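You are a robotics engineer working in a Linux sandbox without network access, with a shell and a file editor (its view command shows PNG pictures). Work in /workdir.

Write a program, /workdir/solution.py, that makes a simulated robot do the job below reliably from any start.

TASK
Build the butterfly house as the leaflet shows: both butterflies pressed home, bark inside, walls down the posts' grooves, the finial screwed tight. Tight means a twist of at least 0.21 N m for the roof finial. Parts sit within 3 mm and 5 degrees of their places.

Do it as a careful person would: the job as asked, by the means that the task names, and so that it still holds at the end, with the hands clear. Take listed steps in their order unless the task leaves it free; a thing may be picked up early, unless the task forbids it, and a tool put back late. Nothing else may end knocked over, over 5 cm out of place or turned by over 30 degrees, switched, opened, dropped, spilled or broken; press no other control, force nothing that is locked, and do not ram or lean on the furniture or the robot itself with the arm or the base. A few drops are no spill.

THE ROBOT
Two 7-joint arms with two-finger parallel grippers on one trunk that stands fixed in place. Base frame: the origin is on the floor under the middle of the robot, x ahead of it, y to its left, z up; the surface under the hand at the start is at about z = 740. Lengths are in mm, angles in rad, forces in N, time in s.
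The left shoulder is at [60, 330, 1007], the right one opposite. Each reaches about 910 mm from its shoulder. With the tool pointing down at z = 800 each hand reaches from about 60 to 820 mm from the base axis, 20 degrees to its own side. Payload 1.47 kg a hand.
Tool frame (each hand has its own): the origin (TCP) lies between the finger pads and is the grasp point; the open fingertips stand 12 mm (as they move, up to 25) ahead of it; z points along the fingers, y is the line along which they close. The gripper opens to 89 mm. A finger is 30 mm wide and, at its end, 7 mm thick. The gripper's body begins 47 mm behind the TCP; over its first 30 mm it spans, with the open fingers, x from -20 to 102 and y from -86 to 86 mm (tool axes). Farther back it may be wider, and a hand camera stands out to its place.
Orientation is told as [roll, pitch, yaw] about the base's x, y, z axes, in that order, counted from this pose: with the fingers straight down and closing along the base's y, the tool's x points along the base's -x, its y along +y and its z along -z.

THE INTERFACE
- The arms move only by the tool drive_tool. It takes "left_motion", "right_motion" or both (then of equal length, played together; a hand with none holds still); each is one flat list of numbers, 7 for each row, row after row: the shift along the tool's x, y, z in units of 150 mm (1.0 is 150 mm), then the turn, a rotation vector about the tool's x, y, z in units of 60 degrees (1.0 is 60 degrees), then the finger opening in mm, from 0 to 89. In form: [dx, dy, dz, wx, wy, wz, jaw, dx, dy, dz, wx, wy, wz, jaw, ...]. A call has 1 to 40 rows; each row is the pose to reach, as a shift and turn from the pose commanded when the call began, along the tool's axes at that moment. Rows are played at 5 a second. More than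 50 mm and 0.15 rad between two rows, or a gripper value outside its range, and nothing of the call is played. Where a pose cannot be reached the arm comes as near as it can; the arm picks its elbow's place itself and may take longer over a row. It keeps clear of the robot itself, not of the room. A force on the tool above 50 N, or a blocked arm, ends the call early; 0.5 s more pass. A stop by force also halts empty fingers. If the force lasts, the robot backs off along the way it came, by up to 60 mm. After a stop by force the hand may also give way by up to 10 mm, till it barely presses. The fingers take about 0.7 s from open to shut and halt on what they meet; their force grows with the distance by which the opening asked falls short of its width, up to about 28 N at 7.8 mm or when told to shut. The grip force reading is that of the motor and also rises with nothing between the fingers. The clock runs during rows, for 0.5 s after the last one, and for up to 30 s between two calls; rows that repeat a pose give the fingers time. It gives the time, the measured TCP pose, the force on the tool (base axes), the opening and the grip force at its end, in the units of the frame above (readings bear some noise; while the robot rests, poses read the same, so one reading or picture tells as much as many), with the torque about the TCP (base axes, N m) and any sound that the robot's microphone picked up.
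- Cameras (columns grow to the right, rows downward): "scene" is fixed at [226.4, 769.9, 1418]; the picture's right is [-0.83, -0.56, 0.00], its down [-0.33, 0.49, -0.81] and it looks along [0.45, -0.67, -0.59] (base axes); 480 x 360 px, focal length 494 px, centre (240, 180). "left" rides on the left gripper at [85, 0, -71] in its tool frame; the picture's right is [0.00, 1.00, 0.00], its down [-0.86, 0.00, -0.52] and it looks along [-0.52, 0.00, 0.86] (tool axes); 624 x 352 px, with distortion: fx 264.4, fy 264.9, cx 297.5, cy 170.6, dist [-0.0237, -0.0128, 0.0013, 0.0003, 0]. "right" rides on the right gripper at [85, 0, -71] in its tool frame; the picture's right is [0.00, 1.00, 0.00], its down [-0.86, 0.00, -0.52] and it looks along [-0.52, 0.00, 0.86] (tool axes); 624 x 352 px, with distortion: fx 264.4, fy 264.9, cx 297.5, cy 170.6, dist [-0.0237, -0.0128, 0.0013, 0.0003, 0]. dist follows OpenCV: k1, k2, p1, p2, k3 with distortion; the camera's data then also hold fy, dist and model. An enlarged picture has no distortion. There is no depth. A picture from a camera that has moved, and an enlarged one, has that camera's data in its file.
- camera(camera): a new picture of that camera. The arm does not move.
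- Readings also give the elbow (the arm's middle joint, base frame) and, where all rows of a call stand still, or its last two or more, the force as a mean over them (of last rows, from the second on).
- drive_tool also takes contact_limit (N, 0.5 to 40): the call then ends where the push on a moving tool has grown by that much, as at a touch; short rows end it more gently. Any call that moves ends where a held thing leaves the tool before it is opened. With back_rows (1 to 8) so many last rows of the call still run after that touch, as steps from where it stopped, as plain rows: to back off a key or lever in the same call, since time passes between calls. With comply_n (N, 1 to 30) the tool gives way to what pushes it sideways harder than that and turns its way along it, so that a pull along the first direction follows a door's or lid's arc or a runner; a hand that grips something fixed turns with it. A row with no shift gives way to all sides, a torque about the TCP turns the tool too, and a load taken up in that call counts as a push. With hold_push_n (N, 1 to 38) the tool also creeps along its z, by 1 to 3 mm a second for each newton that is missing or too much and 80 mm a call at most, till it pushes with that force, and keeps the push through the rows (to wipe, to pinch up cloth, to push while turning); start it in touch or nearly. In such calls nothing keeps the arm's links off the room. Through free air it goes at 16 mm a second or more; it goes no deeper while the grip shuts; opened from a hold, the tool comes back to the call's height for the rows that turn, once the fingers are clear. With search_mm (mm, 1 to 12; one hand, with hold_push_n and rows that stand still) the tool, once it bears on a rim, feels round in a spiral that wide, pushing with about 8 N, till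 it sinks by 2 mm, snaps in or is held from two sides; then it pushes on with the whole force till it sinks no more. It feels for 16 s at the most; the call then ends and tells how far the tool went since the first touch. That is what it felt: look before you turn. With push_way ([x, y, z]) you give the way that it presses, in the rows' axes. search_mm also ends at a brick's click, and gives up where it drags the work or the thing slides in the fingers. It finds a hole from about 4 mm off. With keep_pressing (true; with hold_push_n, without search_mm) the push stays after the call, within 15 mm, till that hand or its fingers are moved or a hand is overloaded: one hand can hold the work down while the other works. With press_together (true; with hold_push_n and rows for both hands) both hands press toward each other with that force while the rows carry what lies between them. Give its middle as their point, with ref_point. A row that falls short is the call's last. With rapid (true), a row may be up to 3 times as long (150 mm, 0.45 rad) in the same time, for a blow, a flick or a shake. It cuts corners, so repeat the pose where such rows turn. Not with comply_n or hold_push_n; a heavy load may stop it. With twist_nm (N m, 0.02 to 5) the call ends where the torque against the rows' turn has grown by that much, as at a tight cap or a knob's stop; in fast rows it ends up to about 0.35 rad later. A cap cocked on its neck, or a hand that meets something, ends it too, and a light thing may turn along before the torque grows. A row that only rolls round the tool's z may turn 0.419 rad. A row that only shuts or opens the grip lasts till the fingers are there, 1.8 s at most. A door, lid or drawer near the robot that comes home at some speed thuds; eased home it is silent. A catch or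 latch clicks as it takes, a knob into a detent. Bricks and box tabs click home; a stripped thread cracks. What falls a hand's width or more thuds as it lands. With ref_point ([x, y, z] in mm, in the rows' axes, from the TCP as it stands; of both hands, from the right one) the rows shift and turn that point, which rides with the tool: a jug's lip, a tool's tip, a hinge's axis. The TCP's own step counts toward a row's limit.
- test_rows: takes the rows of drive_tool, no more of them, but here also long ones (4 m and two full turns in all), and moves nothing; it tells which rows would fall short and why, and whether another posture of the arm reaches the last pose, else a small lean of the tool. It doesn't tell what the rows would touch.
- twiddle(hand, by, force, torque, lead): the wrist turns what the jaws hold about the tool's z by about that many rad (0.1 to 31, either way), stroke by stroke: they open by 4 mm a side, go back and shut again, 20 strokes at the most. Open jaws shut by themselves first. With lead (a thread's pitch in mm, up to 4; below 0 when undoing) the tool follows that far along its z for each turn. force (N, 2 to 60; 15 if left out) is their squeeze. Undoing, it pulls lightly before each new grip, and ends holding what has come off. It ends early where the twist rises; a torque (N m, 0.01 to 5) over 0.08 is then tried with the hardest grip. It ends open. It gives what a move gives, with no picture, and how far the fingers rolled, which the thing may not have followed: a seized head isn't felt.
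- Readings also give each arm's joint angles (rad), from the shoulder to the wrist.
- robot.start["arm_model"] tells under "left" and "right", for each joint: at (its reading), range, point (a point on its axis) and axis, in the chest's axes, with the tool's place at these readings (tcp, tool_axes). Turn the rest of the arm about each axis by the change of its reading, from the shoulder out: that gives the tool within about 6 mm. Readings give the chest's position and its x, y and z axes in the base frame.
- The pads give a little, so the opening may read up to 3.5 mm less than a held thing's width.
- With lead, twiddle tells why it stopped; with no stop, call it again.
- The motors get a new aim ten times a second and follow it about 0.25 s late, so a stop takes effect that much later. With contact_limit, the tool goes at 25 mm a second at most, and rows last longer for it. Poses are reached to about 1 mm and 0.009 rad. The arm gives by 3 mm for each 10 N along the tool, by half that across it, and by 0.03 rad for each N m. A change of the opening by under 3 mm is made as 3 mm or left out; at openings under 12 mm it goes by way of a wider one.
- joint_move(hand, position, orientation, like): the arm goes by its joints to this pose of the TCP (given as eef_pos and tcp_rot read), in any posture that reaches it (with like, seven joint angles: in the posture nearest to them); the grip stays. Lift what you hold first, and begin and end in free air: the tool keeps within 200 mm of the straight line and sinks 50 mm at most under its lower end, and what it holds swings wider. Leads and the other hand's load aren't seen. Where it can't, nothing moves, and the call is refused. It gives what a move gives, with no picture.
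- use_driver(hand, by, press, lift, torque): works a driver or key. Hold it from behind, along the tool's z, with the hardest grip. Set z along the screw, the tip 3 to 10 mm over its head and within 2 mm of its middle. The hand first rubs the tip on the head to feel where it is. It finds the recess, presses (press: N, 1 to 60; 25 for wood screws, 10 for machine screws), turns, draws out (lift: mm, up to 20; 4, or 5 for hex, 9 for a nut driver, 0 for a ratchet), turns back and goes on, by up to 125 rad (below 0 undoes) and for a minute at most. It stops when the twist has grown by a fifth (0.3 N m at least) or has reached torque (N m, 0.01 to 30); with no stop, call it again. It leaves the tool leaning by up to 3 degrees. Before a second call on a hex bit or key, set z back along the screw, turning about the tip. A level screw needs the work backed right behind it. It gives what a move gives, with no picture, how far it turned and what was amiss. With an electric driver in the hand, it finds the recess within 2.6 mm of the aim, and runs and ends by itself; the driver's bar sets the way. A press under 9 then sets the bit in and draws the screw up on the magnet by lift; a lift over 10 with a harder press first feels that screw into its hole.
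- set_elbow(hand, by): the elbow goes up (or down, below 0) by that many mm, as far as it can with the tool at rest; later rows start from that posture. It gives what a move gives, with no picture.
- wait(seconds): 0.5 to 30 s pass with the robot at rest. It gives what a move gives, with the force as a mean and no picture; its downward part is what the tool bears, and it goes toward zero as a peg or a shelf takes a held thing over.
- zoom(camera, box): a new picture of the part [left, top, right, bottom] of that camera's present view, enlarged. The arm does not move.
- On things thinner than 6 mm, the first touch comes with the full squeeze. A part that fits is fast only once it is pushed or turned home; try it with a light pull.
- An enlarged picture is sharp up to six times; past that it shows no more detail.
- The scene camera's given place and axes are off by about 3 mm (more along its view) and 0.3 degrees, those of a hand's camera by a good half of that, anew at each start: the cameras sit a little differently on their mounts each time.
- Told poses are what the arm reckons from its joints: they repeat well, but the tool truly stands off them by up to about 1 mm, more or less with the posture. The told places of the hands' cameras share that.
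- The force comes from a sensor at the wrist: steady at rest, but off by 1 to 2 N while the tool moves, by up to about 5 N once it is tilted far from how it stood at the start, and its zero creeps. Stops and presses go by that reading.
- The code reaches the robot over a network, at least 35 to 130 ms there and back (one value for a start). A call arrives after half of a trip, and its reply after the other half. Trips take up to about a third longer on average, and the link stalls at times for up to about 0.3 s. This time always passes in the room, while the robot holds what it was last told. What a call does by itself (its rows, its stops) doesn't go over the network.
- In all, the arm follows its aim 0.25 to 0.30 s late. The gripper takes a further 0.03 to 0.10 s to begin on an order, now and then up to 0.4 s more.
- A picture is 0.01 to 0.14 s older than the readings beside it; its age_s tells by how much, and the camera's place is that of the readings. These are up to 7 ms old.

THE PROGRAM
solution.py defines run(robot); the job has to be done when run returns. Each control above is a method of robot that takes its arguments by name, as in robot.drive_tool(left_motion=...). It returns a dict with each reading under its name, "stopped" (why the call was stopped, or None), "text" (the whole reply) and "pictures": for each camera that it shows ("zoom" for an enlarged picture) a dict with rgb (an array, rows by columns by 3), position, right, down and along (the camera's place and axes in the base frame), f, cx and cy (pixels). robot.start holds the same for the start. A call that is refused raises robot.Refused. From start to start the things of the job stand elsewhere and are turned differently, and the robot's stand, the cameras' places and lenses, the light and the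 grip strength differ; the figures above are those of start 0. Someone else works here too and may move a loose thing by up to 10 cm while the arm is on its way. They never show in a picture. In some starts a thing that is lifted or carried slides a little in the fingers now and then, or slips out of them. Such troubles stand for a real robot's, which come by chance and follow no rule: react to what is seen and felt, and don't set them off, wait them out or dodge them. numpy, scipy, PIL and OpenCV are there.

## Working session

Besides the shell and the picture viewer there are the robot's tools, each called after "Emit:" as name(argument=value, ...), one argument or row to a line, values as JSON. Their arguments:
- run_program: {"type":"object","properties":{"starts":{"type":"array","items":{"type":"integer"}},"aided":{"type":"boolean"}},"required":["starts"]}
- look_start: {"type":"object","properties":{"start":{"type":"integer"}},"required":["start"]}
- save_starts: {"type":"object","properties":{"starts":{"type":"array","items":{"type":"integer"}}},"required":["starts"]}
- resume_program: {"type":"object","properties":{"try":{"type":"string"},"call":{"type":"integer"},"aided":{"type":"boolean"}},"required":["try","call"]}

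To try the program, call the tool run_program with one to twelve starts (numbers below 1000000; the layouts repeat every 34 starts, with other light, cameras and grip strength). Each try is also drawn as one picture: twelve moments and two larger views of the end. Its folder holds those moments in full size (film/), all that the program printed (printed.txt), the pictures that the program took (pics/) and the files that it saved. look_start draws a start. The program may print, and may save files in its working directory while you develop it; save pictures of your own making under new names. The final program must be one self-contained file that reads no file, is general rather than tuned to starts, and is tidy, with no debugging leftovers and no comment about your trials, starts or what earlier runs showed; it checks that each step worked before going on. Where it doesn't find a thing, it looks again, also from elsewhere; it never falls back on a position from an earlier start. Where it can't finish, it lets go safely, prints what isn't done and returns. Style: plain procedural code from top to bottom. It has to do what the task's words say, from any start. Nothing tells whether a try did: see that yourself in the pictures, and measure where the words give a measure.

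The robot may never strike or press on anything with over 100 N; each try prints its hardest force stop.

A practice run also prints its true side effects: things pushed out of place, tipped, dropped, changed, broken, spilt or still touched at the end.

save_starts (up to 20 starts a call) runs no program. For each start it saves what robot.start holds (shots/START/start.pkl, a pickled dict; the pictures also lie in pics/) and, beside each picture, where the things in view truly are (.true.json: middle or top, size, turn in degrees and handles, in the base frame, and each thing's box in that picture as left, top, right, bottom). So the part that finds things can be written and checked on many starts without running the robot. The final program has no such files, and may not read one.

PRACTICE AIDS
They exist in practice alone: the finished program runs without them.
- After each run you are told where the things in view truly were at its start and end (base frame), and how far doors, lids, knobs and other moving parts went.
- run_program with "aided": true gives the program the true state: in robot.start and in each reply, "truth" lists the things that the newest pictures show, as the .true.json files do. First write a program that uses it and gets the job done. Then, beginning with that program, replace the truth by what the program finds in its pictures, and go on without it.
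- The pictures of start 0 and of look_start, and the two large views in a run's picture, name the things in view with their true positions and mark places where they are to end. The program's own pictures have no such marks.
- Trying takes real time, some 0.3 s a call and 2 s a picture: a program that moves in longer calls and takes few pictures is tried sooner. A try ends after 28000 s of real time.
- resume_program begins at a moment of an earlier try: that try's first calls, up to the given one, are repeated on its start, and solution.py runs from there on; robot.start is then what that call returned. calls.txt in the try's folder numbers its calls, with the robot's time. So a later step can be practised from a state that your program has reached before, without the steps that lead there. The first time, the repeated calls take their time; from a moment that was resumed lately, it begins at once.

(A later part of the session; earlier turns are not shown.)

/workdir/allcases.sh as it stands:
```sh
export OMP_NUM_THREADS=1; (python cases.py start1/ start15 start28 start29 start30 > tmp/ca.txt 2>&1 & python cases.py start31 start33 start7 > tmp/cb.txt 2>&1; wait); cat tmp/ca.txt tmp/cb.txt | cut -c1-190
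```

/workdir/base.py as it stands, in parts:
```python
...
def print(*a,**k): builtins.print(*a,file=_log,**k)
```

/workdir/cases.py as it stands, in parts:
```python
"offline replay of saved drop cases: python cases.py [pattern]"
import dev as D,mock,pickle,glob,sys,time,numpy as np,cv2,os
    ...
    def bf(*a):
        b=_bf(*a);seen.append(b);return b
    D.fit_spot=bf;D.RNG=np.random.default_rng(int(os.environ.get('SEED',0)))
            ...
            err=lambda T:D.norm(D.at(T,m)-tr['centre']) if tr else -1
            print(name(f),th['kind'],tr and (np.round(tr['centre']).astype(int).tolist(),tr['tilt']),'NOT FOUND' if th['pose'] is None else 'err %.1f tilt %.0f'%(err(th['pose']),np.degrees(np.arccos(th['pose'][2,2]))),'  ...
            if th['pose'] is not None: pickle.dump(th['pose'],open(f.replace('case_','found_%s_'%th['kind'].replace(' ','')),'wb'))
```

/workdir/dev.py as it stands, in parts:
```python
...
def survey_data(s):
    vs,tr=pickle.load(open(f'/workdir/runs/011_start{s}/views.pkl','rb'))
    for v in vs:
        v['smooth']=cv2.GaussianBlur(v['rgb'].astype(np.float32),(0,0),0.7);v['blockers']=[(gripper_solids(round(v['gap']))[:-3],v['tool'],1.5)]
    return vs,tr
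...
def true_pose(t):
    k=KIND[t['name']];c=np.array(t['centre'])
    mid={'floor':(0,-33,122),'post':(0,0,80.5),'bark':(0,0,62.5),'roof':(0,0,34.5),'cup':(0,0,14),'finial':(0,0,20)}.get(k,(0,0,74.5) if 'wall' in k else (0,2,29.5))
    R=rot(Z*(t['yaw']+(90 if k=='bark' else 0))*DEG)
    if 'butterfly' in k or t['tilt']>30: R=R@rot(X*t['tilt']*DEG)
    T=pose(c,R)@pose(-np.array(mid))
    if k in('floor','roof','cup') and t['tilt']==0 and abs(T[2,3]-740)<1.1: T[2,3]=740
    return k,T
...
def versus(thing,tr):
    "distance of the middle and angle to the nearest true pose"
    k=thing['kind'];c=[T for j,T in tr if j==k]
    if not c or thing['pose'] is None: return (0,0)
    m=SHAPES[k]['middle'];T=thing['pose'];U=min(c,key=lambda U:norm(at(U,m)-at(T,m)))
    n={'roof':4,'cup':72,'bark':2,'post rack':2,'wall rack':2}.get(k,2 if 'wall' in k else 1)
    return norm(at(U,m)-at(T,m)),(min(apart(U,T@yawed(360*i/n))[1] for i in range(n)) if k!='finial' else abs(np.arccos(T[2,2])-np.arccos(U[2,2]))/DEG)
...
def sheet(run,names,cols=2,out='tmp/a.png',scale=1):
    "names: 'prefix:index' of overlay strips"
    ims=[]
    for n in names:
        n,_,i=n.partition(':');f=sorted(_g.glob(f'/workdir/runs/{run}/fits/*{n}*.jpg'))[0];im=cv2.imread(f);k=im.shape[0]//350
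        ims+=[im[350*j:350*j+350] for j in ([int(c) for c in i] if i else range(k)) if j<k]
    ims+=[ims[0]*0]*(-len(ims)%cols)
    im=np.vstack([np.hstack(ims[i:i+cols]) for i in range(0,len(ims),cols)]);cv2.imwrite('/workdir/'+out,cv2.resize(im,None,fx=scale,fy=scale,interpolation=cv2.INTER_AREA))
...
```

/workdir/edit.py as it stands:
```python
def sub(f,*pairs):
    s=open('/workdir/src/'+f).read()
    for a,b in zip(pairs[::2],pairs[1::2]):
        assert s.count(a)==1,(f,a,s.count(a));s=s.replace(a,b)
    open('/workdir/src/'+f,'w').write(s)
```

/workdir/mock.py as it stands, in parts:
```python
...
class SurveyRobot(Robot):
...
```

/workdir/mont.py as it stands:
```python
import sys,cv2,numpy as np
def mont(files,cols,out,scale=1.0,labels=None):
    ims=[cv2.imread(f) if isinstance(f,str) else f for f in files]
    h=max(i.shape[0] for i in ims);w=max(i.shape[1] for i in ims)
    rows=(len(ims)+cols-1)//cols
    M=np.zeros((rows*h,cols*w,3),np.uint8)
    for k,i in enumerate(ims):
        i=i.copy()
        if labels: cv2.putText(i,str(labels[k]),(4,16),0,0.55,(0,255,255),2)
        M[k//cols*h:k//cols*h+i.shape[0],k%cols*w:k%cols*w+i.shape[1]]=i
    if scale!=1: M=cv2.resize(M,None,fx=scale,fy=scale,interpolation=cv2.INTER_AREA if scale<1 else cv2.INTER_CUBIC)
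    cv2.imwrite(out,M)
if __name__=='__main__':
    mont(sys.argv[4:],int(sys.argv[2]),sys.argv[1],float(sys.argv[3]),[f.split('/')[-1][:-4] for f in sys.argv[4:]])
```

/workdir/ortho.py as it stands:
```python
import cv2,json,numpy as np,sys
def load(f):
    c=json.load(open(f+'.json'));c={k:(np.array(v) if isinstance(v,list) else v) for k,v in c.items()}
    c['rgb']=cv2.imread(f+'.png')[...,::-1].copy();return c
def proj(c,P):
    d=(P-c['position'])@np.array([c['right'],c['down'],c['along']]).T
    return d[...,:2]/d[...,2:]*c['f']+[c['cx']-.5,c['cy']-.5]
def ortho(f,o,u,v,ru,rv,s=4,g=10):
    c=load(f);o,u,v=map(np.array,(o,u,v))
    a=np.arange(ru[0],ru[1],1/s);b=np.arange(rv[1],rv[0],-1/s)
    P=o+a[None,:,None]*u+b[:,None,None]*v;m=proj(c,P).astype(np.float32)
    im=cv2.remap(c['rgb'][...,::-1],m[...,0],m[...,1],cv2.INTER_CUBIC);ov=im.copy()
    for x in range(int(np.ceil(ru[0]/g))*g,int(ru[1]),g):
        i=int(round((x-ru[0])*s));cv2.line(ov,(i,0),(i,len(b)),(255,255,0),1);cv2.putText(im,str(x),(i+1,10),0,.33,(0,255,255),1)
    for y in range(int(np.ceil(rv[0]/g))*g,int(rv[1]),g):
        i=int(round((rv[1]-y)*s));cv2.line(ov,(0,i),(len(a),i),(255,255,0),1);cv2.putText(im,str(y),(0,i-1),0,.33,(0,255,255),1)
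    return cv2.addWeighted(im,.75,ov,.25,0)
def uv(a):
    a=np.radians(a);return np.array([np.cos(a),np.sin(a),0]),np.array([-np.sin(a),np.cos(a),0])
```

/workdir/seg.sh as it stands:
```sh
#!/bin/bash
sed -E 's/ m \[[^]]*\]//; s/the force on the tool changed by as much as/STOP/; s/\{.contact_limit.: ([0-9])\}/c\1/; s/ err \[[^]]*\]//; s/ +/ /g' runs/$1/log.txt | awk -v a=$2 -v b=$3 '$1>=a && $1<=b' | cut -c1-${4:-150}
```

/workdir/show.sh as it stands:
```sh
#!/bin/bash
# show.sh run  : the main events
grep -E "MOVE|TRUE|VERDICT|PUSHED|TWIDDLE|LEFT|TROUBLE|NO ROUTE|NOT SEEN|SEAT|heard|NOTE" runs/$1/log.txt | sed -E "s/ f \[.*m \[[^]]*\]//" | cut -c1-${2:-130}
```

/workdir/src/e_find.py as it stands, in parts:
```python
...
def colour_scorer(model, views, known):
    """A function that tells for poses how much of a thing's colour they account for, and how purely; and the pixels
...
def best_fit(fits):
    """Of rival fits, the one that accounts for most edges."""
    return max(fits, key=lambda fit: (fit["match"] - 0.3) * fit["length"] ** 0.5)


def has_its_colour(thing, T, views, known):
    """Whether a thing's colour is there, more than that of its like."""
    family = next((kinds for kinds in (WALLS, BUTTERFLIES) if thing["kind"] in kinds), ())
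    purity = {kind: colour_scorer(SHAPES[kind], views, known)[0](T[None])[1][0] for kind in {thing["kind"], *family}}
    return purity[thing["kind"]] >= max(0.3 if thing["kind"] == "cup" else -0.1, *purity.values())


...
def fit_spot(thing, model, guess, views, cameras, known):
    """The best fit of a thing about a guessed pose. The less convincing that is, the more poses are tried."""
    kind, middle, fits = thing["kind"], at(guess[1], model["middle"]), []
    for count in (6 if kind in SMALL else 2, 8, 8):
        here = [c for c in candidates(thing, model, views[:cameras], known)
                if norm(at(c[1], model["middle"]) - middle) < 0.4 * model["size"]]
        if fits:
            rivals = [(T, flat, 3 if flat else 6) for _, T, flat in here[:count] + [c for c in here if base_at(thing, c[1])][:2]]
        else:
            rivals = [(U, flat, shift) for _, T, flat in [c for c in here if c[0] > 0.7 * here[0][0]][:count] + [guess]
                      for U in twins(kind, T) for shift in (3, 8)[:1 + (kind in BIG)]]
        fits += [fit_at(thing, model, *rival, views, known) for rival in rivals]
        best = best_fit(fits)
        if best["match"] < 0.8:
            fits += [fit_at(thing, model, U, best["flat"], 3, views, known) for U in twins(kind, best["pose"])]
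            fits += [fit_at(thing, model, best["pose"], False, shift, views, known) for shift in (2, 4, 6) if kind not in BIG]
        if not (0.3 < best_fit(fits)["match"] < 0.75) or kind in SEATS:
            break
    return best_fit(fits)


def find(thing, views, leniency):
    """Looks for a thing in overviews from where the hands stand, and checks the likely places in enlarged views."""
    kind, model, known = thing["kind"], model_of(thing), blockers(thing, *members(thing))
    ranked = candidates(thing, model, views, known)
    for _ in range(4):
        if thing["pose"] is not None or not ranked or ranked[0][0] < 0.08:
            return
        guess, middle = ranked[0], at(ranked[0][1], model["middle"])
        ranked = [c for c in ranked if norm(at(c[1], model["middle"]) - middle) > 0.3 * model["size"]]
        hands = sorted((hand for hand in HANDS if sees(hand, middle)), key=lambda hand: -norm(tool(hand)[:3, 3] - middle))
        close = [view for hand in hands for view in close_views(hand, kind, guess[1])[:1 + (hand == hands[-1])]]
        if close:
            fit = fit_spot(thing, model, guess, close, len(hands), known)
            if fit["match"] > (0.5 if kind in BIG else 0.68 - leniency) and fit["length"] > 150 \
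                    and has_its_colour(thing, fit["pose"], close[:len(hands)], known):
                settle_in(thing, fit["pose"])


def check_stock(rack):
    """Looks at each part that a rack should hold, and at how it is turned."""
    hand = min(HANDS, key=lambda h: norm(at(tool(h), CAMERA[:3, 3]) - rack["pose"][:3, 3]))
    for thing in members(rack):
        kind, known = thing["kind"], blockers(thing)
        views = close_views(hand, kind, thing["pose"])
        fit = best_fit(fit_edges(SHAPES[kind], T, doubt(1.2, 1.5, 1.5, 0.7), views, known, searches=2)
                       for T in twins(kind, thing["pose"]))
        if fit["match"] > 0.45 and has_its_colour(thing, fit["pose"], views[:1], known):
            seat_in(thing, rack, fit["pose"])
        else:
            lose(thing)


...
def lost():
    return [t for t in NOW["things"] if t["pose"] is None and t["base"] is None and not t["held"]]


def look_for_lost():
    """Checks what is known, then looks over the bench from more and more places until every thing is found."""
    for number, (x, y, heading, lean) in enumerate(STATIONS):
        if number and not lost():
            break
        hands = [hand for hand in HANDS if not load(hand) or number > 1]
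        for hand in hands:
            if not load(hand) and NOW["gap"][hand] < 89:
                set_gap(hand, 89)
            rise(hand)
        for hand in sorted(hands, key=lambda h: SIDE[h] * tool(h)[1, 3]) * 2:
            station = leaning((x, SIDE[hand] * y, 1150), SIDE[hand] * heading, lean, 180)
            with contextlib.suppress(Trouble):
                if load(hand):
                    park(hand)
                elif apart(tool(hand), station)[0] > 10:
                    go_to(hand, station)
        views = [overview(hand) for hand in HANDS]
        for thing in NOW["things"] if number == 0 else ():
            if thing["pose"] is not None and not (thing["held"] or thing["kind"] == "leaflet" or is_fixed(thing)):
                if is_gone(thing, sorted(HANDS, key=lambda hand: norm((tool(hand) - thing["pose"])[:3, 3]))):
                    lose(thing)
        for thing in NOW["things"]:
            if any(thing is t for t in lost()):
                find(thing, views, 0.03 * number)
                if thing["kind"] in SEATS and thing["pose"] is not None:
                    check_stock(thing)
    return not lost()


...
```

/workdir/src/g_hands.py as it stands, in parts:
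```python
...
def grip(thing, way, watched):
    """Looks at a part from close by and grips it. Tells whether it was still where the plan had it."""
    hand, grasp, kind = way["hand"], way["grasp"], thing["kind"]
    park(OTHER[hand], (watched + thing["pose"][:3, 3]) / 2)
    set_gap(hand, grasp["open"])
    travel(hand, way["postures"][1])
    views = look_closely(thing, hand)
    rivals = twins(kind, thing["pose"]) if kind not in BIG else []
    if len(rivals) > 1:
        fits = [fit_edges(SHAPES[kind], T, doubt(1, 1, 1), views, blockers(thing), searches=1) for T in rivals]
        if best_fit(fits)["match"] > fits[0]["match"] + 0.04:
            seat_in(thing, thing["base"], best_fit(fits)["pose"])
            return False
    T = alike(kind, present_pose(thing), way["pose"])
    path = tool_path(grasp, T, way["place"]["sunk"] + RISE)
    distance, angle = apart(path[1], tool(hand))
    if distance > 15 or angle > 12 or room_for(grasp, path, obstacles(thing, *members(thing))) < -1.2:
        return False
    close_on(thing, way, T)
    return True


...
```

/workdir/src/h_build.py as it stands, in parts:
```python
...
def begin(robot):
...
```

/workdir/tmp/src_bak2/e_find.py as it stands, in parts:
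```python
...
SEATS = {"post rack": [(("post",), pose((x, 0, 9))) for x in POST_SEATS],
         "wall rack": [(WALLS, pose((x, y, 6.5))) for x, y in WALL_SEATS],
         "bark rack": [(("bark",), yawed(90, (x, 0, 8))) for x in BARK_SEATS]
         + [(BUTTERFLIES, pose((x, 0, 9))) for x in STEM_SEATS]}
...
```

View /workdir/tmp/a.png

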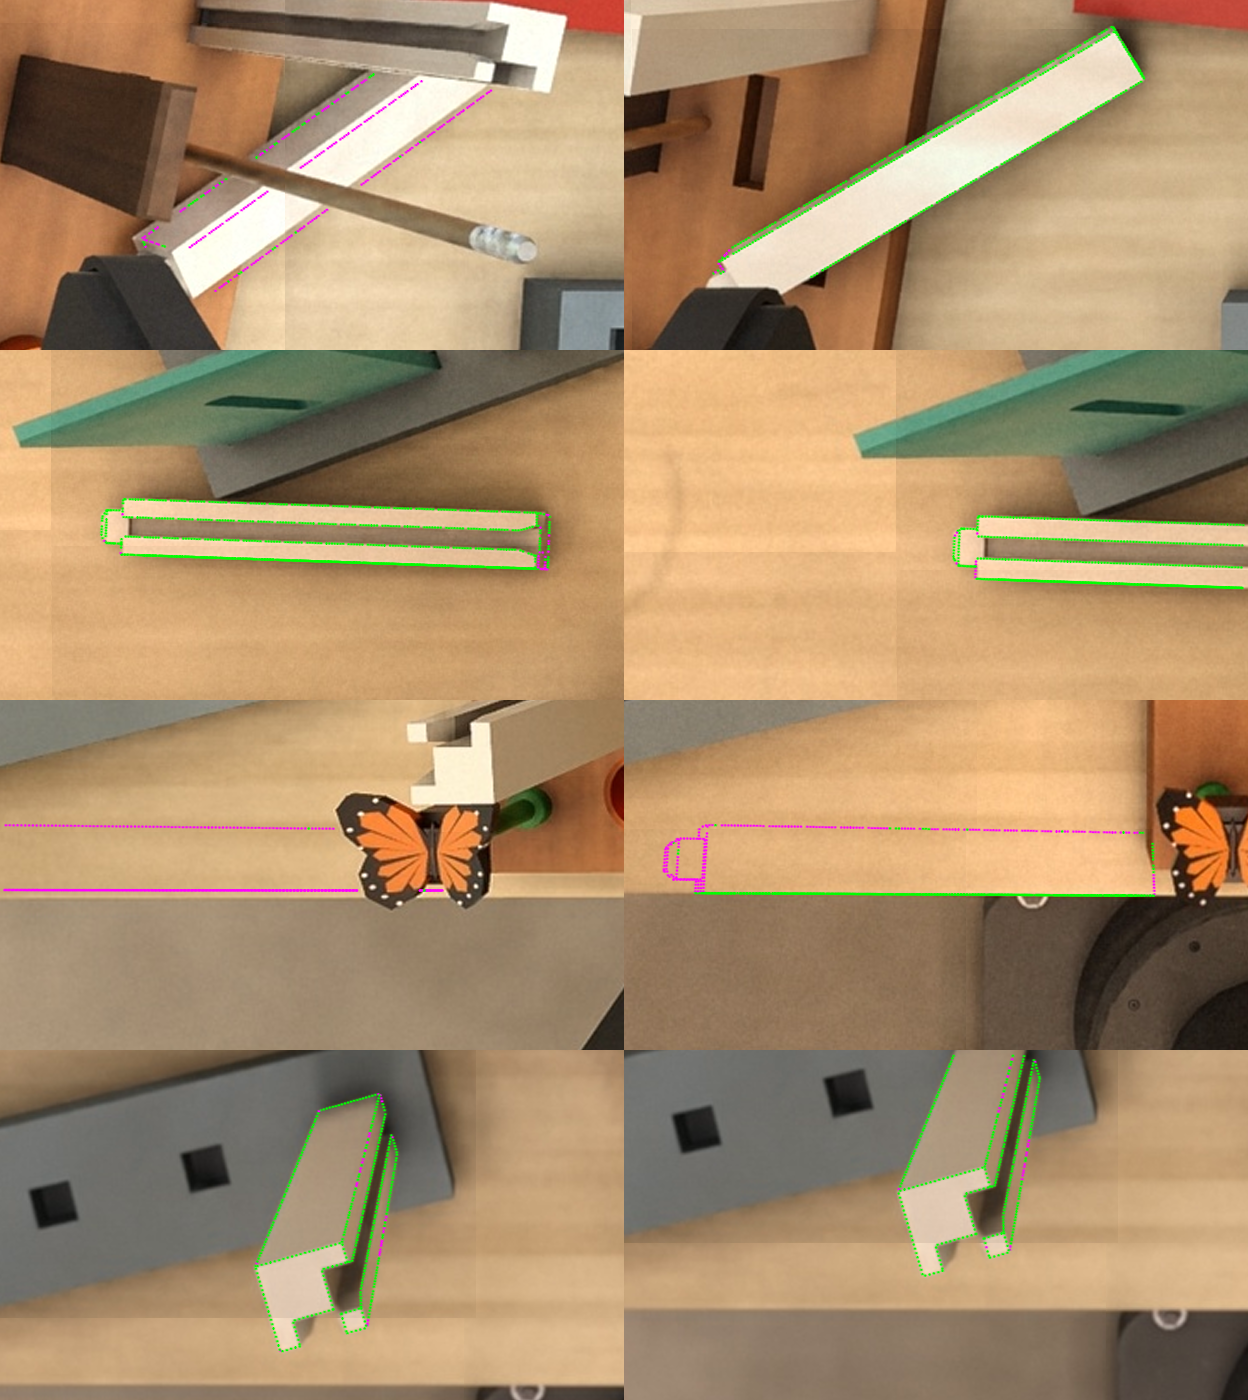

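```bash
cd /workdir && python - <<'E'
from edit import sub
sub('e_find.py',
'''        if not (0.3 < best_fit(fits)["match"] < 0.75) or kind in SEATS:''','''        if not 0.3 < best_fit(fits)["match"] < (0.7 if kind in SMALL else 0.8) or kind in SEATS:''',
'''        if best["match"] < 0.8:
''','''        if best["match"] < 0.9:
''',
'''def has_its_colour(thing, T, views, known):
    """Whether a thing's colour is there, more than that of its like."""''','''def has_its_colour(thing, T, views, known, least):
    """Whether a thing's colour is there, at least so purely and more than that of its like."""''',
'''max(0.3 if thing["kind"] == "cup" else -0.1, *purity.values())''','''max(least, *purity.values())''',
'''has_its_colour(thing, fit["pose"], close[:len(hands)], known):''','''has_its_colour(thing, fit["pose"], close[:len(hands)], known, 0.3 if kind in ("cup", *LONG) else -0.1):''',
'''has_its_colour(thing, fit["pose"], views[:1], known):''','''has_its_colour(thing, fit["pose"], views[:1], known, -0.1):''')
s=open('cases.py').read()
s=s.replace("""b=_bf(*a);seen.append(b);return b""","""b=_bf(*a);seen.append(b);b['pure']=D.colour_scorer(a[1],a[3][:a[4]],a[5])[0](b['pose'][None])[1][0];return b""").replace("""'(m%.2f l%d e%.0f)'%(b['match'],b['length'],""","""'(m%.2f p%.2f e%.0f)'%(b['match'],b['pure'],""")
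open('cases.py','w').write(s)
E
SEED=1 bash allcases.sh; ls t2*.py; grep -l SurveyRobot *.py
```

```text
026/1_1 cup ([571, -129, 754], 0) err 0.8 tilt 1 (m0.72 p0.54 e1) 4s
026/1_2 bark ([592, -61, 803], 0) err 1.1 tilt 0 (m0.81 p0.71 e1) 4s
026/1_3 bark ([492, 53, 755], 98) err 1.8 tilt 98 (m0.79 p0.69 e2) 12s
026/15_1 orange butterfly ([554, -612, 752], 73) err 3.5 tilt 73 (m0.80 p0.64 e4) 4s
026/15_2 post ([451, 181, 750], 90) err 0.7 tilt 90 (m0.88 p0.53 e1) 10s
026/15_3 back wall ([469, -118, 791], 99) err 1.8 tilt 81 (m0.87 p0.76 e2) 5s
026/28_1 cup ([863, -42, 754], 0) err 1.9 tilt 0 (m0.82 p0.53 e2) 6s
026/28_2 bark ([-185, -387, 8], 90) NOT FOUND (m0.34 p0.14 e1040) (m0.26 p-0.03 e1047) 14s
026/28_3 post ([543, -58, 767], 101) err 1.6 tilt 102 (m0.83 p0.88 e2) 12s
026/28_4 side wall ([682, 187, 811], 47) err 1.4 tilt 133 (m0.76 p0.84 e1) 13s
026/28_5 back wall ([566, 419, 743], 90) err 2.1 tilt 90 (m0.89 p0.92 e2) 3s
026/29_1 floor ([591, 3, 862], 0) err 0.7 tilt 0 (m0.92 p0.92 e1) 4s
026/29_2 orange butterfly ([681, -287, 752], 80) err 2.5 tilt 80 (m0.76 p0.33 e2) 3s
026/29_3 blue butterfly ([441, -551, 752], 80) err 1.2 tilt 80 (m0.74 p0.66 e1) 3s
026/30_1 cup ([514, -99, 754], 0) err 3.4 tilt 1 (m0.79 p0.67 e3) 5s
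026/30_2 blue butterfly ([427, -76, 752], 73) err 2.7 tilt 73 (m0.74 p0.24 e3) 6s
026/30_3 side wall ([494, 154, 763], 90) err 4.7 tilt 90 (m0.83 p0.81 e5) 6s
026/31_1 blue butterfly ([454, -331, 752], 73) err 5.1 tilt 73 (m0.74 p0.21 e5) 5s
026/31_2 bark ([614, -121, 758], 90) err 1.8 tilt 90 (m0.76 p0.79 e2) 12s
026/33_1 bark ([459, -175, 759], 103) err 1.8 tilt 103 (m0.79 p0.65 e2) 11s
026/33_2 post ([600, 418, 750], 90) err 6.0 tilt 88 (m0.93 p0.89 e6) 6s
026/33_3 post ([600, 418, 750], 90) NOT FOUND (m0.75 p0.09 e243) (m0.78 p0.12 e250) (m0.19 p0.09 e10) (m0.20 p0.20 e107) 50s
026/7_1 blue butterfly ([674, 13, 752], 73) err 2.9 tilt 73 (m0.70 p0.29 e3) 5s
026/7_2 bark ([586, -94, 802], 0) err 1.2 tilt 0 (m0.73 p0.70 e1) 11s
026/7_3 post ([492, 266, 829], 0) err 2.5 tilt 0 (m0.62 p0.13 e109) (m0.85 p0.68 e3) 28s
t2.py
t20.py
t21.py
t22.py
t23.py
t24.py
t25.py
t26.py
t27.py
t28.py
t29.py
mock.py
t17.py
t18.py
t5.py
```

```bash
cd /workdir && sed -i 's/fits\[0\]\["match"\] + 0.04:/fits[0]["match"] + 0.02:/' src/g_hands.py && cat t18.py | head -30; cat > survey.py <<'E'
"initial search on the saved surveys"
import dev as D,mock,sys,time,numpy as np
D.STATIONS=D.STATIONS[:1]
_bf=D.fit_spot;seen=[]
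def bf(*a):
    b=_bf(*a);seen.append('%s %.2f'%(a[0]['kind'][:6],b['match']));return b
D.fit_spot=bf
for n in map(int,sys.argv[1:]):
    r=mock.SurveyRobot(n);D.begin(r);t0=time.time();seen.clear();D.look_for_lost();tr=[D.true_pose(t) for t in D.survey_data(n)[1]]
    bad=[(t['kind'],np.round(D.versus(t,tr),1).tolist()) for t in D.NOW['things'] if t['pose'] is not None and (D.versus(t,tr)[0]>3.5 or D.versus(t,tr)[1]>6)]
    print(n,'%.0fs'%(time.time()-t0),'lost',[t['kind'] for t in D.lost()],'off',bad,seen,flush=True)
E
export OMP_NUM_THREADS=1; (python survey.py 0 4 5 6 9 > tmp/ca.txt 2>&1 & python survey.py 17 22 27 32 > tmp/cb.txt 2>&1; wait); cat tmp/ca.txt tmp/cb.txt | cut -c1-330
```

```text
import dev,mock
from dev import *
ims=[]
for s,kind in((17,'post rack'),(22,'orange butterfly')):
    r=mock.SurveyRobot(s);begin(r);tr=tiles_of(s)[1];tr=tr+list(true_racks(tr).items())
    for h in HANDS: go_to(h,leaning((575,SIDE[h]*230,1150),0,28,180))
    ov=[overview(h) for h in HANDS]
    NOW['things']=pickle.load(open(f'tmp/things{s}.pkl','rb'));t=things_of(kind)[0]
    T=t['pose'] if t['pose'] is not None else [T for k,T in tr if k==kind][0]
    print(kind,ypr(T),[sees(h,T[:3,3]) for h in HANDS])
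    for h in HANDS:
        v=close_views(h,kind,T)[0] if sees(h,T[:3,3]) else ov[HANDS.index(h)]
        ims.append(draw(v,[(model_of(t),T)],blockers(t,*members(t))))
    if t['pose'] is None: print([(round(c[0],2),ypr(c[1]).round()) for c in candidates(t,model_of(t),ov,blockers(t))[:4]])
cv2.imwrite('tmp/a.png',np.vstack([np.hstack(ims[:2]),np.hstack(ims[2:])]))
0 33s lost [] off [('blue butterfly', [3.5, 0.4])] ['floor 0.92', 'wall r 0.79', 'bark r 0.87', 'post r 0.85', 'roof 0.83', 'orange 0.80', 'blue b 0.78', 'cup 0.83', 'finial 0.73']
4 30s lost [] off [('side wall', [4.2, 2.4]), ('front wall', [4.3, 2.4])] ['floor 0.89', 'wall r 0.83', 'bark r 0.82', 'post r 0.80', 'roof 0.87', 'orange 0.82', 'blue b 0.81', 'cup 0.83', 'finial 0.78']
5 31s lost [] off [('orange butterfly', [4.2, 0.4])] ['floor 0.93', 'wall r 0.68', 'bark r 0.85', 'post r 0.87', 'roof 0.85', 'orange 0.77', 'blue b 0.84', 'cup 0.84', 'finial 0.77']
6 38s lost [] off [('side wall', [5.8, 1.8]), ('front wall', [5.5, 2.0]), ('cup', [4.0, 1.9])] ['floor 0.90', 'wall r 0.81', 'bark r 0.86', 'post r 0.82', 'roof 0.91', 'orange 0.80', 'blue b 0.82', 'cup 0.84', 'finial 0.70']
9 33s lost [] off [('floor', [4.0, 0.4]), ('side wall', [6.9, 1.6]), ('front wall', [5.6, 1.7]), ('back wall', [4.6, 2.0]), ('side wall', [4.0, 1.3]), ('post', [3.6, 1.0]), ('orange butterfly', [3.7, 0.6]), ('finial', [3.7, 1.7])] ['floor 0.92', 'wall r 0.73', 'bark r 0.79', 'post r 0.72', 'roof 0.88', 'orange 0.81', 'blue b 0.7
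17 34s lost [] off [] ['floor 0.90', 'wall r 0.78', 'bark r 0.87', 'post r 0.69', 'roof 0.89', 'orange 0.77', 'blue b 0.73', 'cup 0.80', 'finial 0.74']
22 31s lost ['orange butterfly'] off [] ['floor 0.91', 'wall r 0.72', 'bark r 0.79', 'post r 0.88', 'roof 0.91', 'blue b 0.79', 'cup 0.82', 'finial 0.69']
27 30s lost [] off [('orange butterfly', [3.8, 0.6])] ['floor 0.93', 'wall r 0.77', 'bark r 0.87', 'post r 0.79', 'roof 0.88', 'orange 0.77', 'blue b 0.79', 'cup 0.76', 'finial 0.74']
32 33s lost [] off [('orange butterfly', [3.8, 0.5])] ['floor 0.90', 'wall r 0.82', 'bark r 0.88', 'post r 0.76', 'roof 0.86', 'orange 0.84', 'blue b 0.84', 'cup 0.90', 'finial 0.76']
```

```bash
cd /workdir && python - <<'E'
from edit import sub
sub('e_find.py','''fit["match"] > (0.5 if kind in BIG else 0.68 - leniency) and''','''fit["match"] + leniency > (0.55 if kind in BIG else 0.63 if kind in SMALL else 0.7) and''','0.03 * number','0.02 * number')
E
for d in runs/026_start*; do echo "== $d"; grep -E "DROP|TRUE|VERDICT" $d/log.txt | sed -E "s/truth .*//; s/ +/ /g" | cut -c1-170 | awk '!(/TRUE/ && seen[$4 $5 $6 $7 $8]++)' | head -14; done
```

```text
== runs/026_start1
 238.7 NOTE DROP 1 cup from [ 580. -127. 797.] 
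 666.9 NOTE DROP 2 bark from [599. -51. 864.] 
 772.5 NOTE DROP 3 bark from [506. -42. 887.] 
 922.4 VERDICT seen 4 of 15; off: []
== runs/026_start15
 253.4 NOTE DROP 1 orange butterfly from [ 525. -396. 910.] 
 909.3 NOTE DROP 2 post from [492. 67. 885.] 
1233.6 NOTE DROP 3 back wall from [ 474. 10. 1102.] 
1509.7 VERDICT seen 11 of 15; off: []
== runs/026_start28
 330.2 NOTE DROP 1 cup from [812. -21. 817.] 
 778.7 NOTE DROP 2 bark from [ 494. -103. 857.] 
 996.9 NOTE DROP 3 post from [ 506. -12. 1035.] 
1293.0 NOTE DROP 4 side wall from [692. 231. 953.] 
1392.9 NOTE DROP 5 back wall from [654. 330. 963.] 
1748.4 VERDICT seen 9 of 15; off: []
== runs/026_start29
 94.8 NOTE DROP 1 floor from [585. -4. 927.] 
 271.4 NOTE DROP 2 orange butterfly from [ 687. -311. 863.] 
 452.6 NOTE DROP 3 blue butterfly from [ 556. -454. 889.] 
 873.5 VERDICT seen 2 of 15; off: []
== runs/026_start30
 214.7 NOTE DROP 1 cup from [478. -42. 898.] 
 485.2 NOTE DROP 2 blue butterfly from [ 470. -127. 905.] 
1243.5 NOTE DROP 3 side wall from [ 587. 171. 1102.] 
1652.8 TRUE [('bark', [5.4, -0.2, 0.5], 5), ('bark', [6.4, 0.4, -0.5], 7)]
1758.3 TRUE end [('bark', [5.4, -0.2, 0.5], 5), ('bark', [6.4, 0.4, -0.5], 7)]
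1758.3 VERDICT seen 11 of 15; off: [('bark', [5.4, -0.2, 0.5], 5, 1758), ('bark', [6.4, 0.4, -0.5], 7, 1758)]
== runs/026_start31
 377.9 NOTE DROP 1 blue butterfly from [ 483. -326. 855.] 
 598.5 NOTE DROP 2 bark from [ 552. -166. 997.] 
1062.8 VERDICT seen 4 of 15; off: []
== runs/026_start33
 649.6 TRUE [('bark', [-3.0, 0.0, 0.5], 3)]
 717.2 NOTE DROP 1 bark from [ 522. -150. 889.] 
 796.3 TRUE [('bark', [0.0, 0.0, -0.5], 180)]
 857.3 TRUE [('bark', [0.0, 0.0, 0.5], 180)]
 888.1 NOTE DROP 2 post from [590. 458. 952.] 
 888.1 TRUE drop [('bark', [0.0, 0.0, 0.5], 180)]
1004.6 NOTE DROP 3 post from [596. 144. 876.] 
1004.6 TRUE drop [('bark', [0.0, 0.0, -0.5], 180)]
1415.5 VERDICT seen 8 of 15; off: [('bark', [0.0, 0.0, -0.5], 180, 1416)]
== runs/026_start7
 491.3 NOTE DROP 1 blue butterfly from [654. 95. 881.] 
 883.8 NOTE DROP 2 bark from [624. -92. 872.] 
1279.0 NOTE DROP 3 post from [515. 233. 893.] 
1557.9 VERDICT seen 8 of 15; off: []
```

```bash
cd /workdir && bash show.sh 026_start30 150 | awk '$1>640' | head -60
```

```text
 665.9 LEFT True [-0.2  0.3  1.4] floor drop 0
 669.7 SEAT [  52.4 -107.5   10.7    0.1    0.1    0.4]
 689.2 #621 drive  r at [443.9 -24.5 831.2] gap 0.0  {'heard': 'snap'}
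 692.6 PUSHED blue butterfly -0.7 snap
 692.6 MOVE bark left 35 40 [ 536. -197.  747.   -8.   -0.   -1.]
 767.9 LEFT True [ 0.3 -0.9  0.1] floor drop 0
 771.5 SEAT [-17.6   0.1   8.3 -89.6   0.   -0.2]
 771.5 MOVE bark right 35 40 [ 544. -149.  748.   -8.   -0.   -0.]
 823.9 LEFT True [0.5 0.3 0.4] floor drop 0
 827.6 SEAT [20.1  0.3  8.4 90.4 -0.1 -1. ]
 827.6 MOVE post left 0 20 [475. 341. 749.  94.  -0.  -0.]
 878.4 LEFT True [-0.1 -0.1 -0. ] floor drop 0
 882.0 SEAT [  45.1   44.9    9.4 -179.     0.1    0.1]
 882.0 MOVE post left 0 20 [479. 291. 749.  94.   0.   0.]
 940.5 LEFT True [0.4 0.1 0.3] floor drop 0
 944.1 SEAT [ 44.8 -44.7  10.   89.9   0.2   0. ]
 944.1 MOVE post left 0 20 [ 482.  242.  749. -176.   -0.   -0.]
 992.2 LEFT True [ 0.  -0.2  0.3] floor drop 0
 995.8 SEAT [-45.1  44.8   9.8 -90.8  -0.    0.2]
 995.8 MOVE post right 0 20 [ 486.  192.  749. -176.   -0.   -0.]
1036.6 LEFT True [-0.1  0.3  0.2] floor drop 0
1040.2 SEAT [-45.1 -45.2   9.4   0.8   0.   -0.1]
1040.2 MOVE side wall left 10 80 [658. 257. 743. -62.  -0.   1.]
1090.2 LEFT True [ 0.1 -0.5 39.4] floor drop 39
1093.8 SEAT [-45.3  -0.5  18.3  89.8   0.   -0.5]
1093.8 MOVE back wall left 10 80 [749. 306. 746. -62.  -0.   0.]
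1141.7 LEFT True [-0.2 -0.  39.3] floor drop 39
1145.3 SEAT [-0.2 45.3 18.4 -0.4  0.1 -0.4]
1145.3 MOVE side wall left 20 80 [799. 216. 746. -62.   0.   1.]
1212.4 LEFT True [-0.8  0.7  0.2] wall rack drop 0
1216.1 SEAT [-52.9 -49.2   6.9  -0.1  -0.    5.4]
1216.1 MOVE side wall left 10 80 [664. 261. 746. -62.   0.   5.]
1238.5 #1086 drive  l at [ 582.9  168.8 1164.7] gap 88.8  {'heard': 'thud'}
1243.5 NOTE DROP 3 side wall from [ 587.  171. 1102.] truth [([550, 71, 835], 'tilt', 0, 'yaw', 180.0), ([494, 154, 763], 'tilt', 90, 'yaw', -58.0)]
1243.5 TROUBLE the arm stopped on its way
1243.5 NOTE lost side wall
1243.5 TROUBLE the side wall slipped out of the fingers
1263.6 NOTE found side wall [433. 114. 765. 122.   0.  90.] None vs truth 2.3 mm 179.6 deg
1263.6 MOVE side wall right 90 80 [433. 114. 765. 122.   0.  90.]
1329.2 TROUBLE the side wall has to be brought to its place anew
1335.5 NOTE lost bark rack
1335.5 NOTE lost post
1371.7 NOTE found bark rack [ 529. -237.  739.  -98.   -0.   -0.] None vs truth 0.0 mm 0.0 deg
1371.7 NOTE found post [ 840. -441.  751. -170.  -39.   84.] None vs truth 421.7 mm 146.6 deg
1389.2 NOTE put down side wall
1402.9 NOTE lost side wall
1413.2 NOTE lost post
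1413.2 NOTE found side wall [ 491. -463.  749.  163.   -2.   82.] None vs truth 3.9 mm 2.3 deg
1413.2 NOTE found post [832. -31. 785.  26.  62. 113.] None vs truth 267.0 mm 160.8 deg
1413.2 MOVE post right 90 20 [832. -31. 785.  26.  62. 113.]
1447.3 TROUBLE the fingers did not get hold of the post
1456.8 MOVE post right 90 20 [830. -32. 784.  23.  57. 110.]
1482.4 TROUBLE the fingers did not get hold of the post
1492.0 MOVE post right 90 20 [831. -34. 774.  13.  55. 101.]
1521.0 TROUBLE the fingers did not get hold of the post
1532.0 MOVE post right 90 20 [831. -31. 774.  11.  51.  99.]
1558.0 TROUBLE the fingers did not get hold of the post
1567.3 TROUBLE no part can be brought to its seat
1567.3 NOTE rehearse [552.  26. -90.] 1.0 []
1567.3 NOTE rehearse [550.  25. -90.] 1.0 ['floor']
```

```bash
cd /workdir && bash seg.sh 026_start30 1300 1337 170 | grep -vE "drive|wait" | tail -32; ls runs/026_start30/fits | grep -E "^11[5-9]|^12[0-1]" | tr '\n' ' '
```

```text
1329.2 FIT refit_held side wall m0.35 len3009 moved 3.6 mm 1.0 deg [550.2 -22. 943.8 1. -0.1 -0.7] vs truth [ 0.1 -44.1 -15.7]
1329.2 FIT refit_held side wall m0.39 len2897 moved 3.2 mm 4.5 deg [550.2 -19.1 947.9 1.5 -0.3 4.3] vs truth [ 0. -47.7 -11.8]
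1329.2 FIT refit_held side wall m0.48 len2480 moved 17.0 mm 2.0 deg [550.2 -33.6 943.6 1.7 -0.1 -1.5] vs truth [ -0. -54.7 -16. ]
1329.2 FIT refit_held side wall m0.36 len2851 moved 68.5 mm 25.5 deg [556.9 44.2 953.8 -1.3 -1.6 25.4] vs truth [ 4.3 -10.7 -12.9]
1329.2 FIT refit_held side wall m0.50 len2930 moved 23.8 mm 11.0 deg [550.7 33.8 963.9 0.6 -1. 25.9] vs truth [ -0. -21.8 -3.1]
1329.2 FIT refit_held side wall m0.44 len2419 moved 11.5 mm 1.5 deg [550.6 -54.6 937.6 1.8 0.1 -14.9] vs truth [ 0.1 -58.5 -24.4]
1329.2 FIT refit_held side wall m0.50 len2933 moved 15.7 mm 6.1 deg [550.6 33.8 963.9 0.7 -0.9 25.9] vs truth [ -0. -21.8 -3.1]
1329.2 FIT refit_held side wall m0.54 len1883 moved 8.5 mm 4.2 deg [551.1 -94.6 960.3 0.3 -0.6 -36.2] vs truth [ 0.2 -73.6 -13.6]
1329.2 TROUBLE the side wall has to be brought to its place anew
1334.4 #1208 joint l at [ 575.2 230.7 1149.8] gap 88.8 f [0.1, 0.7, 0.2] 
1334.4 travelled, posture off 0.01
1335.5 FIT is_gone floor m0.63 len6523 moved 1.6 mm 0.3 deg [551.6 26.6 738.9 -90.3 0.1 0.3] vs truth [-0.1 -0.5 -1.3]
1335.5 FIT is_gone wall rack m0.70 len1813 moved 0.6 mm 0.4 deg [732.2 237.9 740.1 -62. -0. 0.4] 
1335.5 FIT is_gone side wall m0.00 len0 moved 0.0 mm 0.0 deg [552.5 70.5 760. -0.4 0. 0. ] vs truth [ 1.5 -1.5 -0.5]
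1335.5 FIT is_gone side wall m0.78 len691 moved 1.5 mm 0.2 deg [551.9 71.9 760. -0.5 0. 0.1] vs truth [ 0.9 -0.3 -0.5]
1335.5 FIT is_gone front wall m0.00 len0 moved 0.0 mm 0.0 deg [712.8 168.9 746.9 -62. 0.5 0.2] vs truth [2.9 1.2 0.3]
1335.5 FIT is_gone front wall m0.84 len1911 moved 0.4 mm 2.3 deg [712.7 169.1 747.2 -61.9 0. 2.5] vs truth [-0.2 0.5 0.7]
1335.5 FIT is_gone back wall m0.85 len745 moved 0.3 mm 0.7 deg [597.1 25.2 759.7 -90.8 -0. 0.5] vs truth [ 1.4 -0.7 -0.8]
1335.5 FIT is_gone bark rack m0.31 len1112 moved 1.8 mm 0.1 deg [ 532.8 -236.5 739.9 -97.8 -0. -0. ] 
1335.5 NOTE lost bark rack
1335.5 FIT is_gone bark m0.56 len1121 moved 1.0 mm 0.8 deg [551.4 7.1 747.5 0.3 0. -0.4] vs truth [ 0.4 -0.5 -0. ]
1335.5 FIT is_gone bark m0.83 len536 moved 2.2 mm 0.6 deg [552. 46.7 748. 179.9 0.3 -0.4] vs truth [0.7 1.3 0.5]
1335.5 FIT is_gone post rack m0.93 len1539 moved 1.4 mm 0.2 deg [479.9 266.5 739. 94. 0. -0.1] 
1335.5 FIT is_gone post m0.00 len0 moved 0.0 mm 0.0 deg [507.5 70.8 749. -90.4 0. 0. ] vs truth [ 1.5 -1.2 0.5]
1335.5 FIT is_gone post m0.98 len424 moved 1.7 mm 0.6 deg [506.8 72.4 749. -90.9 -0. 0.1] vs truth [0.6 0.4 0.5]
1335.5 FIT is_gone post m0.00 len0 moved 0.0 mm 0.0 deg [597.5 70.3 749. 179.6 0. 0. ] vs truth [ 1.5 -0.7 0.5]
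1335.5 FIT is_gone post m0.81 len1244 moved 2.0 mm 0.3 deg [596.5 71.8 749.7 179.3 0.1 0. ] vs truth [0.3 0.8 1.2]
1335.5 FIT is_gone post m0.24 len2536 moved 2.2 mm 0.5 deg [506.6 -17. 749.1 0.1 -0. 0.3] vs truth [0.6 0.6 0.6]
1335.5 NOTE lost post
1335.5 FIT is_gone post m0.91 len1443 moved 1.2 mm 1.5 deg [595.9 -20.3 748.7 91. 0.7 -0. ] vs truth [ 0.8 -0.4 0.2]
1335.5 FIT is_gone roof m0.70 len1914 moved 2.9 mm 0.3 deg [ 737.7 -224.2 740. 154.8 0.2 0.1] vs truth [ 0.6 -0.1 -0. ]
1335.5 FIT is_gone cup m0.00 len0 moved 0.0 mm 0.0 deg [454.2 26.2 748. 178.6 0. 0. ] vs truth [ 1.2 -0.8 0. ]
1170_is_gone_floor.jpg 1170_is_gone_floor.pkl 1177_refit_sidewall.jpg 1177_refit_sidewall.pkl 1184_is_gone_floor.jpg 1184_is_gone_floor.pkl 1188_is_gone_floor.jpg 1188_is_gone_floor.pkl 1191_is_gone_floor.jpg 1191_is_gone_floor.pkl 1194_is_gone_floor.jpg 1194_is_gone_floor.pkl 1199_is_gone_floor.jpg 1199_is_gone_floor.pkl 1206_refit_floor.jpg 1206_refit_floor.pkl 1207_refit_held_sidewall.jpg 1207_refit_held_sidewall.pkl 1207_side_view_floor.jpg 1207_side_view_floor.pkl 1212_is_gone_floor.jpg 1212_is_gone_floor.pkl 1213_is_gone_wallrack.jpg 1213_is_gone_wallrack.pkl 1215_is_gone_sidewall.jpg 1215_is_gone_sidewall.pkl 1217_is_gone_sidewall.jpg 1217_is_gone_sidewall.pkl 1219_is_gone_frontwall.jpg 1219_is_gone_frontwall.pkl 
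```

```bash
cd /workdir && ls runs/026_start30/fits | grep -E "^12[2-4]" | grep jpg | tr '\n' ' '; python -c "
import dev as D,glob
f=sorted(glob.glob('runs/026_start30/fits/12[2-4]*is_gone_post.jpg'))[4].split('/')[-1][:-4];g=sorted(glob.glob('runs/026_start30/fits/12[2-4]*is_gone_barkrack.jpg'))[0].split('/')[-1][:-4]
D.sheet('026_start30',['1207_refit_held','1206_refit_floor:0',f,g])"; bash seg.sh 026_start30 1263 1330 150 | grep -vE "is_gone|refit_held" | head -50
```

```text
1221_is_gone_frontwall.jpg 1223_is_gone_backwall.jpg 1224_is_gone_barkrack.jpg 1226_is_gone_bark.jpg 1228_is_gone_bark.jpg 1229_is_gone_postrack.jpg 1231_is_gone_post.jpg 1233_is_gone_post.jpg 1235_is_gone_post.jpg 1237_is_gone_post.jpg 1239_is_gone_post.jpg 1241_is_gone_post.jpg 1242_is_gone_roof.jpg 1243_is_gone_cup.jpg 1263.6 #1160 wait {'seconds': 0.5} r at [ 575.6 -229.8 1150.4] gap 88.8 f [0.3, 0.7, 0.8] 
1263.6 NOTE found side wall [433. 114. 765. 122. 0. 90.] None vs truth 2.3 mm 179.6 deg
1263.6 MOVE side wall right 90 80 [433. 114. 765. 122. 0. 90.]
1268.5 #1165 joint l at [ 419.6 490.1 1130.1] gap 88.8 f [-0.8, 0.2, 0.0] 
1268.5 travelled, posture off 0.07
1269.4 #1166 drive r at [ 575.6 -229.7 1150.4] gap 88.8 f [0.4, 0.6, 0.8] 
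1270.9 #1167 joint r at [ 540.7 -148. 1208.1] gap 88.8 f [0.9, 1.1, 1.2] 
1273.5 #1168 joint r at [ 587.3 95.6 1015. ] gap 88.8 f [0.6, 0.2, 0.1] 
1274.7 #1169 wait {'seconds': 0.5} r at [ 587.4 95.5 1015. ] gap 88.8 f [0.6, 0.1, 0.1] 
1282.9 #1171 drive {'contact_limit': 10} r at [541.7 182.9 884.7] gap 88.8 f [0.1, 0.2, -0.2] 
1285.4 #1172 drive {'contact_limit': 10} r at [541.5 183.2 838.7] gap 88.8 f [0.3, 0.0, 0.0] 
1285.4 travelled, posture off 0.05
1286.5 #1173 wait {'seconds': 0.5} r at [541.3 183.2 838.3] gap 88.8 f [0.3, 0.3, -0.1] 
1286.5 FIT refit side wall m0.88 len4662 moved 1.8 mm 0.0 deg [432.6 112.8 763.3 122.4 0.2 90. ] vs truth [ 1.5 -1.3 0.4]
1288.3 #1178 drive r at [542. 182.4 837.3] gap 88.8 f [0.2, 0.4, -0.3] 
1289.4 #1179 wait {'seconds': 0.5} r at [541.8 182.5 837.2] gap 88.8 f [0.3, 0.3, -0.2] 
1292.4 #1180 drive c5 r at [541.1 181.7 776.5] gap 88.8 f [0.6, 0.0, -0.4] 
1294.0 #1181 drive r at [540.9 181.9 776.9] gap 80.4 f [0.8, -0.1, -0.3] 
1295.7 #1182 drive r at [541.2 182.5 823. ] gap 80.4 f [0.3, 0.6, -1.5] 
1295.7 took
1299.5 #1183 wait {'seconds': 0.5} r at [541.3 181.8 822.4] gap 80.4 f [0.7, 0.4, -1.6] 
1301.1 #1185 drive r at [500.9 178.8 889.2] gap 80.4 f [0.2, 0.5, -1.7] 
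1302.6 #1186 drive {'contact_limit': 10} r at [509.1 192.4 893.5] gap 80.4 f [0.8, 0.5, -0.8] 
1303.8 #1187 wait {'seconds': 0.5} r at [509.2 192.4 894.4] gap 80.4 f [0.6, 0.1, -0.7] 
1306.4 #1189 drive r at [551.4 207.7 936.4] gap 80.4 f [1.1, 0.2, -1.4] 
1307.5 #1190 wait {'seconds': 0.5} r at [551.6 207.6 936.8] gap 80.4 f [0.9, 0.3, -1.2] 
1310.0 #1192 drive r at [ 632.9 183.2 1014.8] gap 80.4 f [1.1, 1.5, -1.5] 
1311.1 #1193 wait {'seconds': 0.5} r at [ 632.9 183.1 1014.5] gap 80.4 f [1.0, 1.5, -1.3] 
1314.4 #1195 drive r at [ 739.3 90.2 1105.5] gap 80.4 f [1.4, 2.2, -0.3] 
1316.9 #1196 drive r at [ 699. 30.7 1141.1] gap 80.4 f [1.6, 2.0, -0.4] 
1318.8 #1197 drive r at [ 634.9 -13.4 1138.2] gap 80.4 f [1.9, 2.0, -0.7] 
1319.9 #1198 wait {'seconds': 0.5} r at [ 635.1 -13.1 1138.2] gap 80.4 f [1.7, 1.9, -0.7] 
1325.5 #1200 drive {'contact_limit': 10} r at [ 549.7 -58.8 1073.2] gap 80.4 f [1.7, 1.9, -0.6] 
1326.5 #1201 drive r at [ 550.9 -32.4 1072.9] gap 80.4 f [1.8, 1.7, -0.4] 
1328.1 #1202 joint r at [ 550.8 -32.1 1074.1] gap 80.4 f [1.5, 1.9, -0.5] 
1328.1 travelled, posture off 0.02
1329.2 #1203 wait {'seconds': 0.5} r at [ 550.4 -31.9 1073.2] gap 80.4 f [1.5, 1.9, -0.7] 
1329.2 FIT refit floor m0.84 len1030 moved 2.6 mm 0.5 deg [552.2 25.5 740.3 -90.4 -0. -0. ] vs truth [ 1.2 -1.1 0.3]
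1329.2 FIT side_view floor m0.78 len3013 moved 1.9 mm 0.1 deg [550.9 25.3 738.9 -90.4 0.1 -0.1] vs truth [ 0.1 -1.7 -1.1]
1329.2 TROUBLE the side wall has to be brought to its place anew
```

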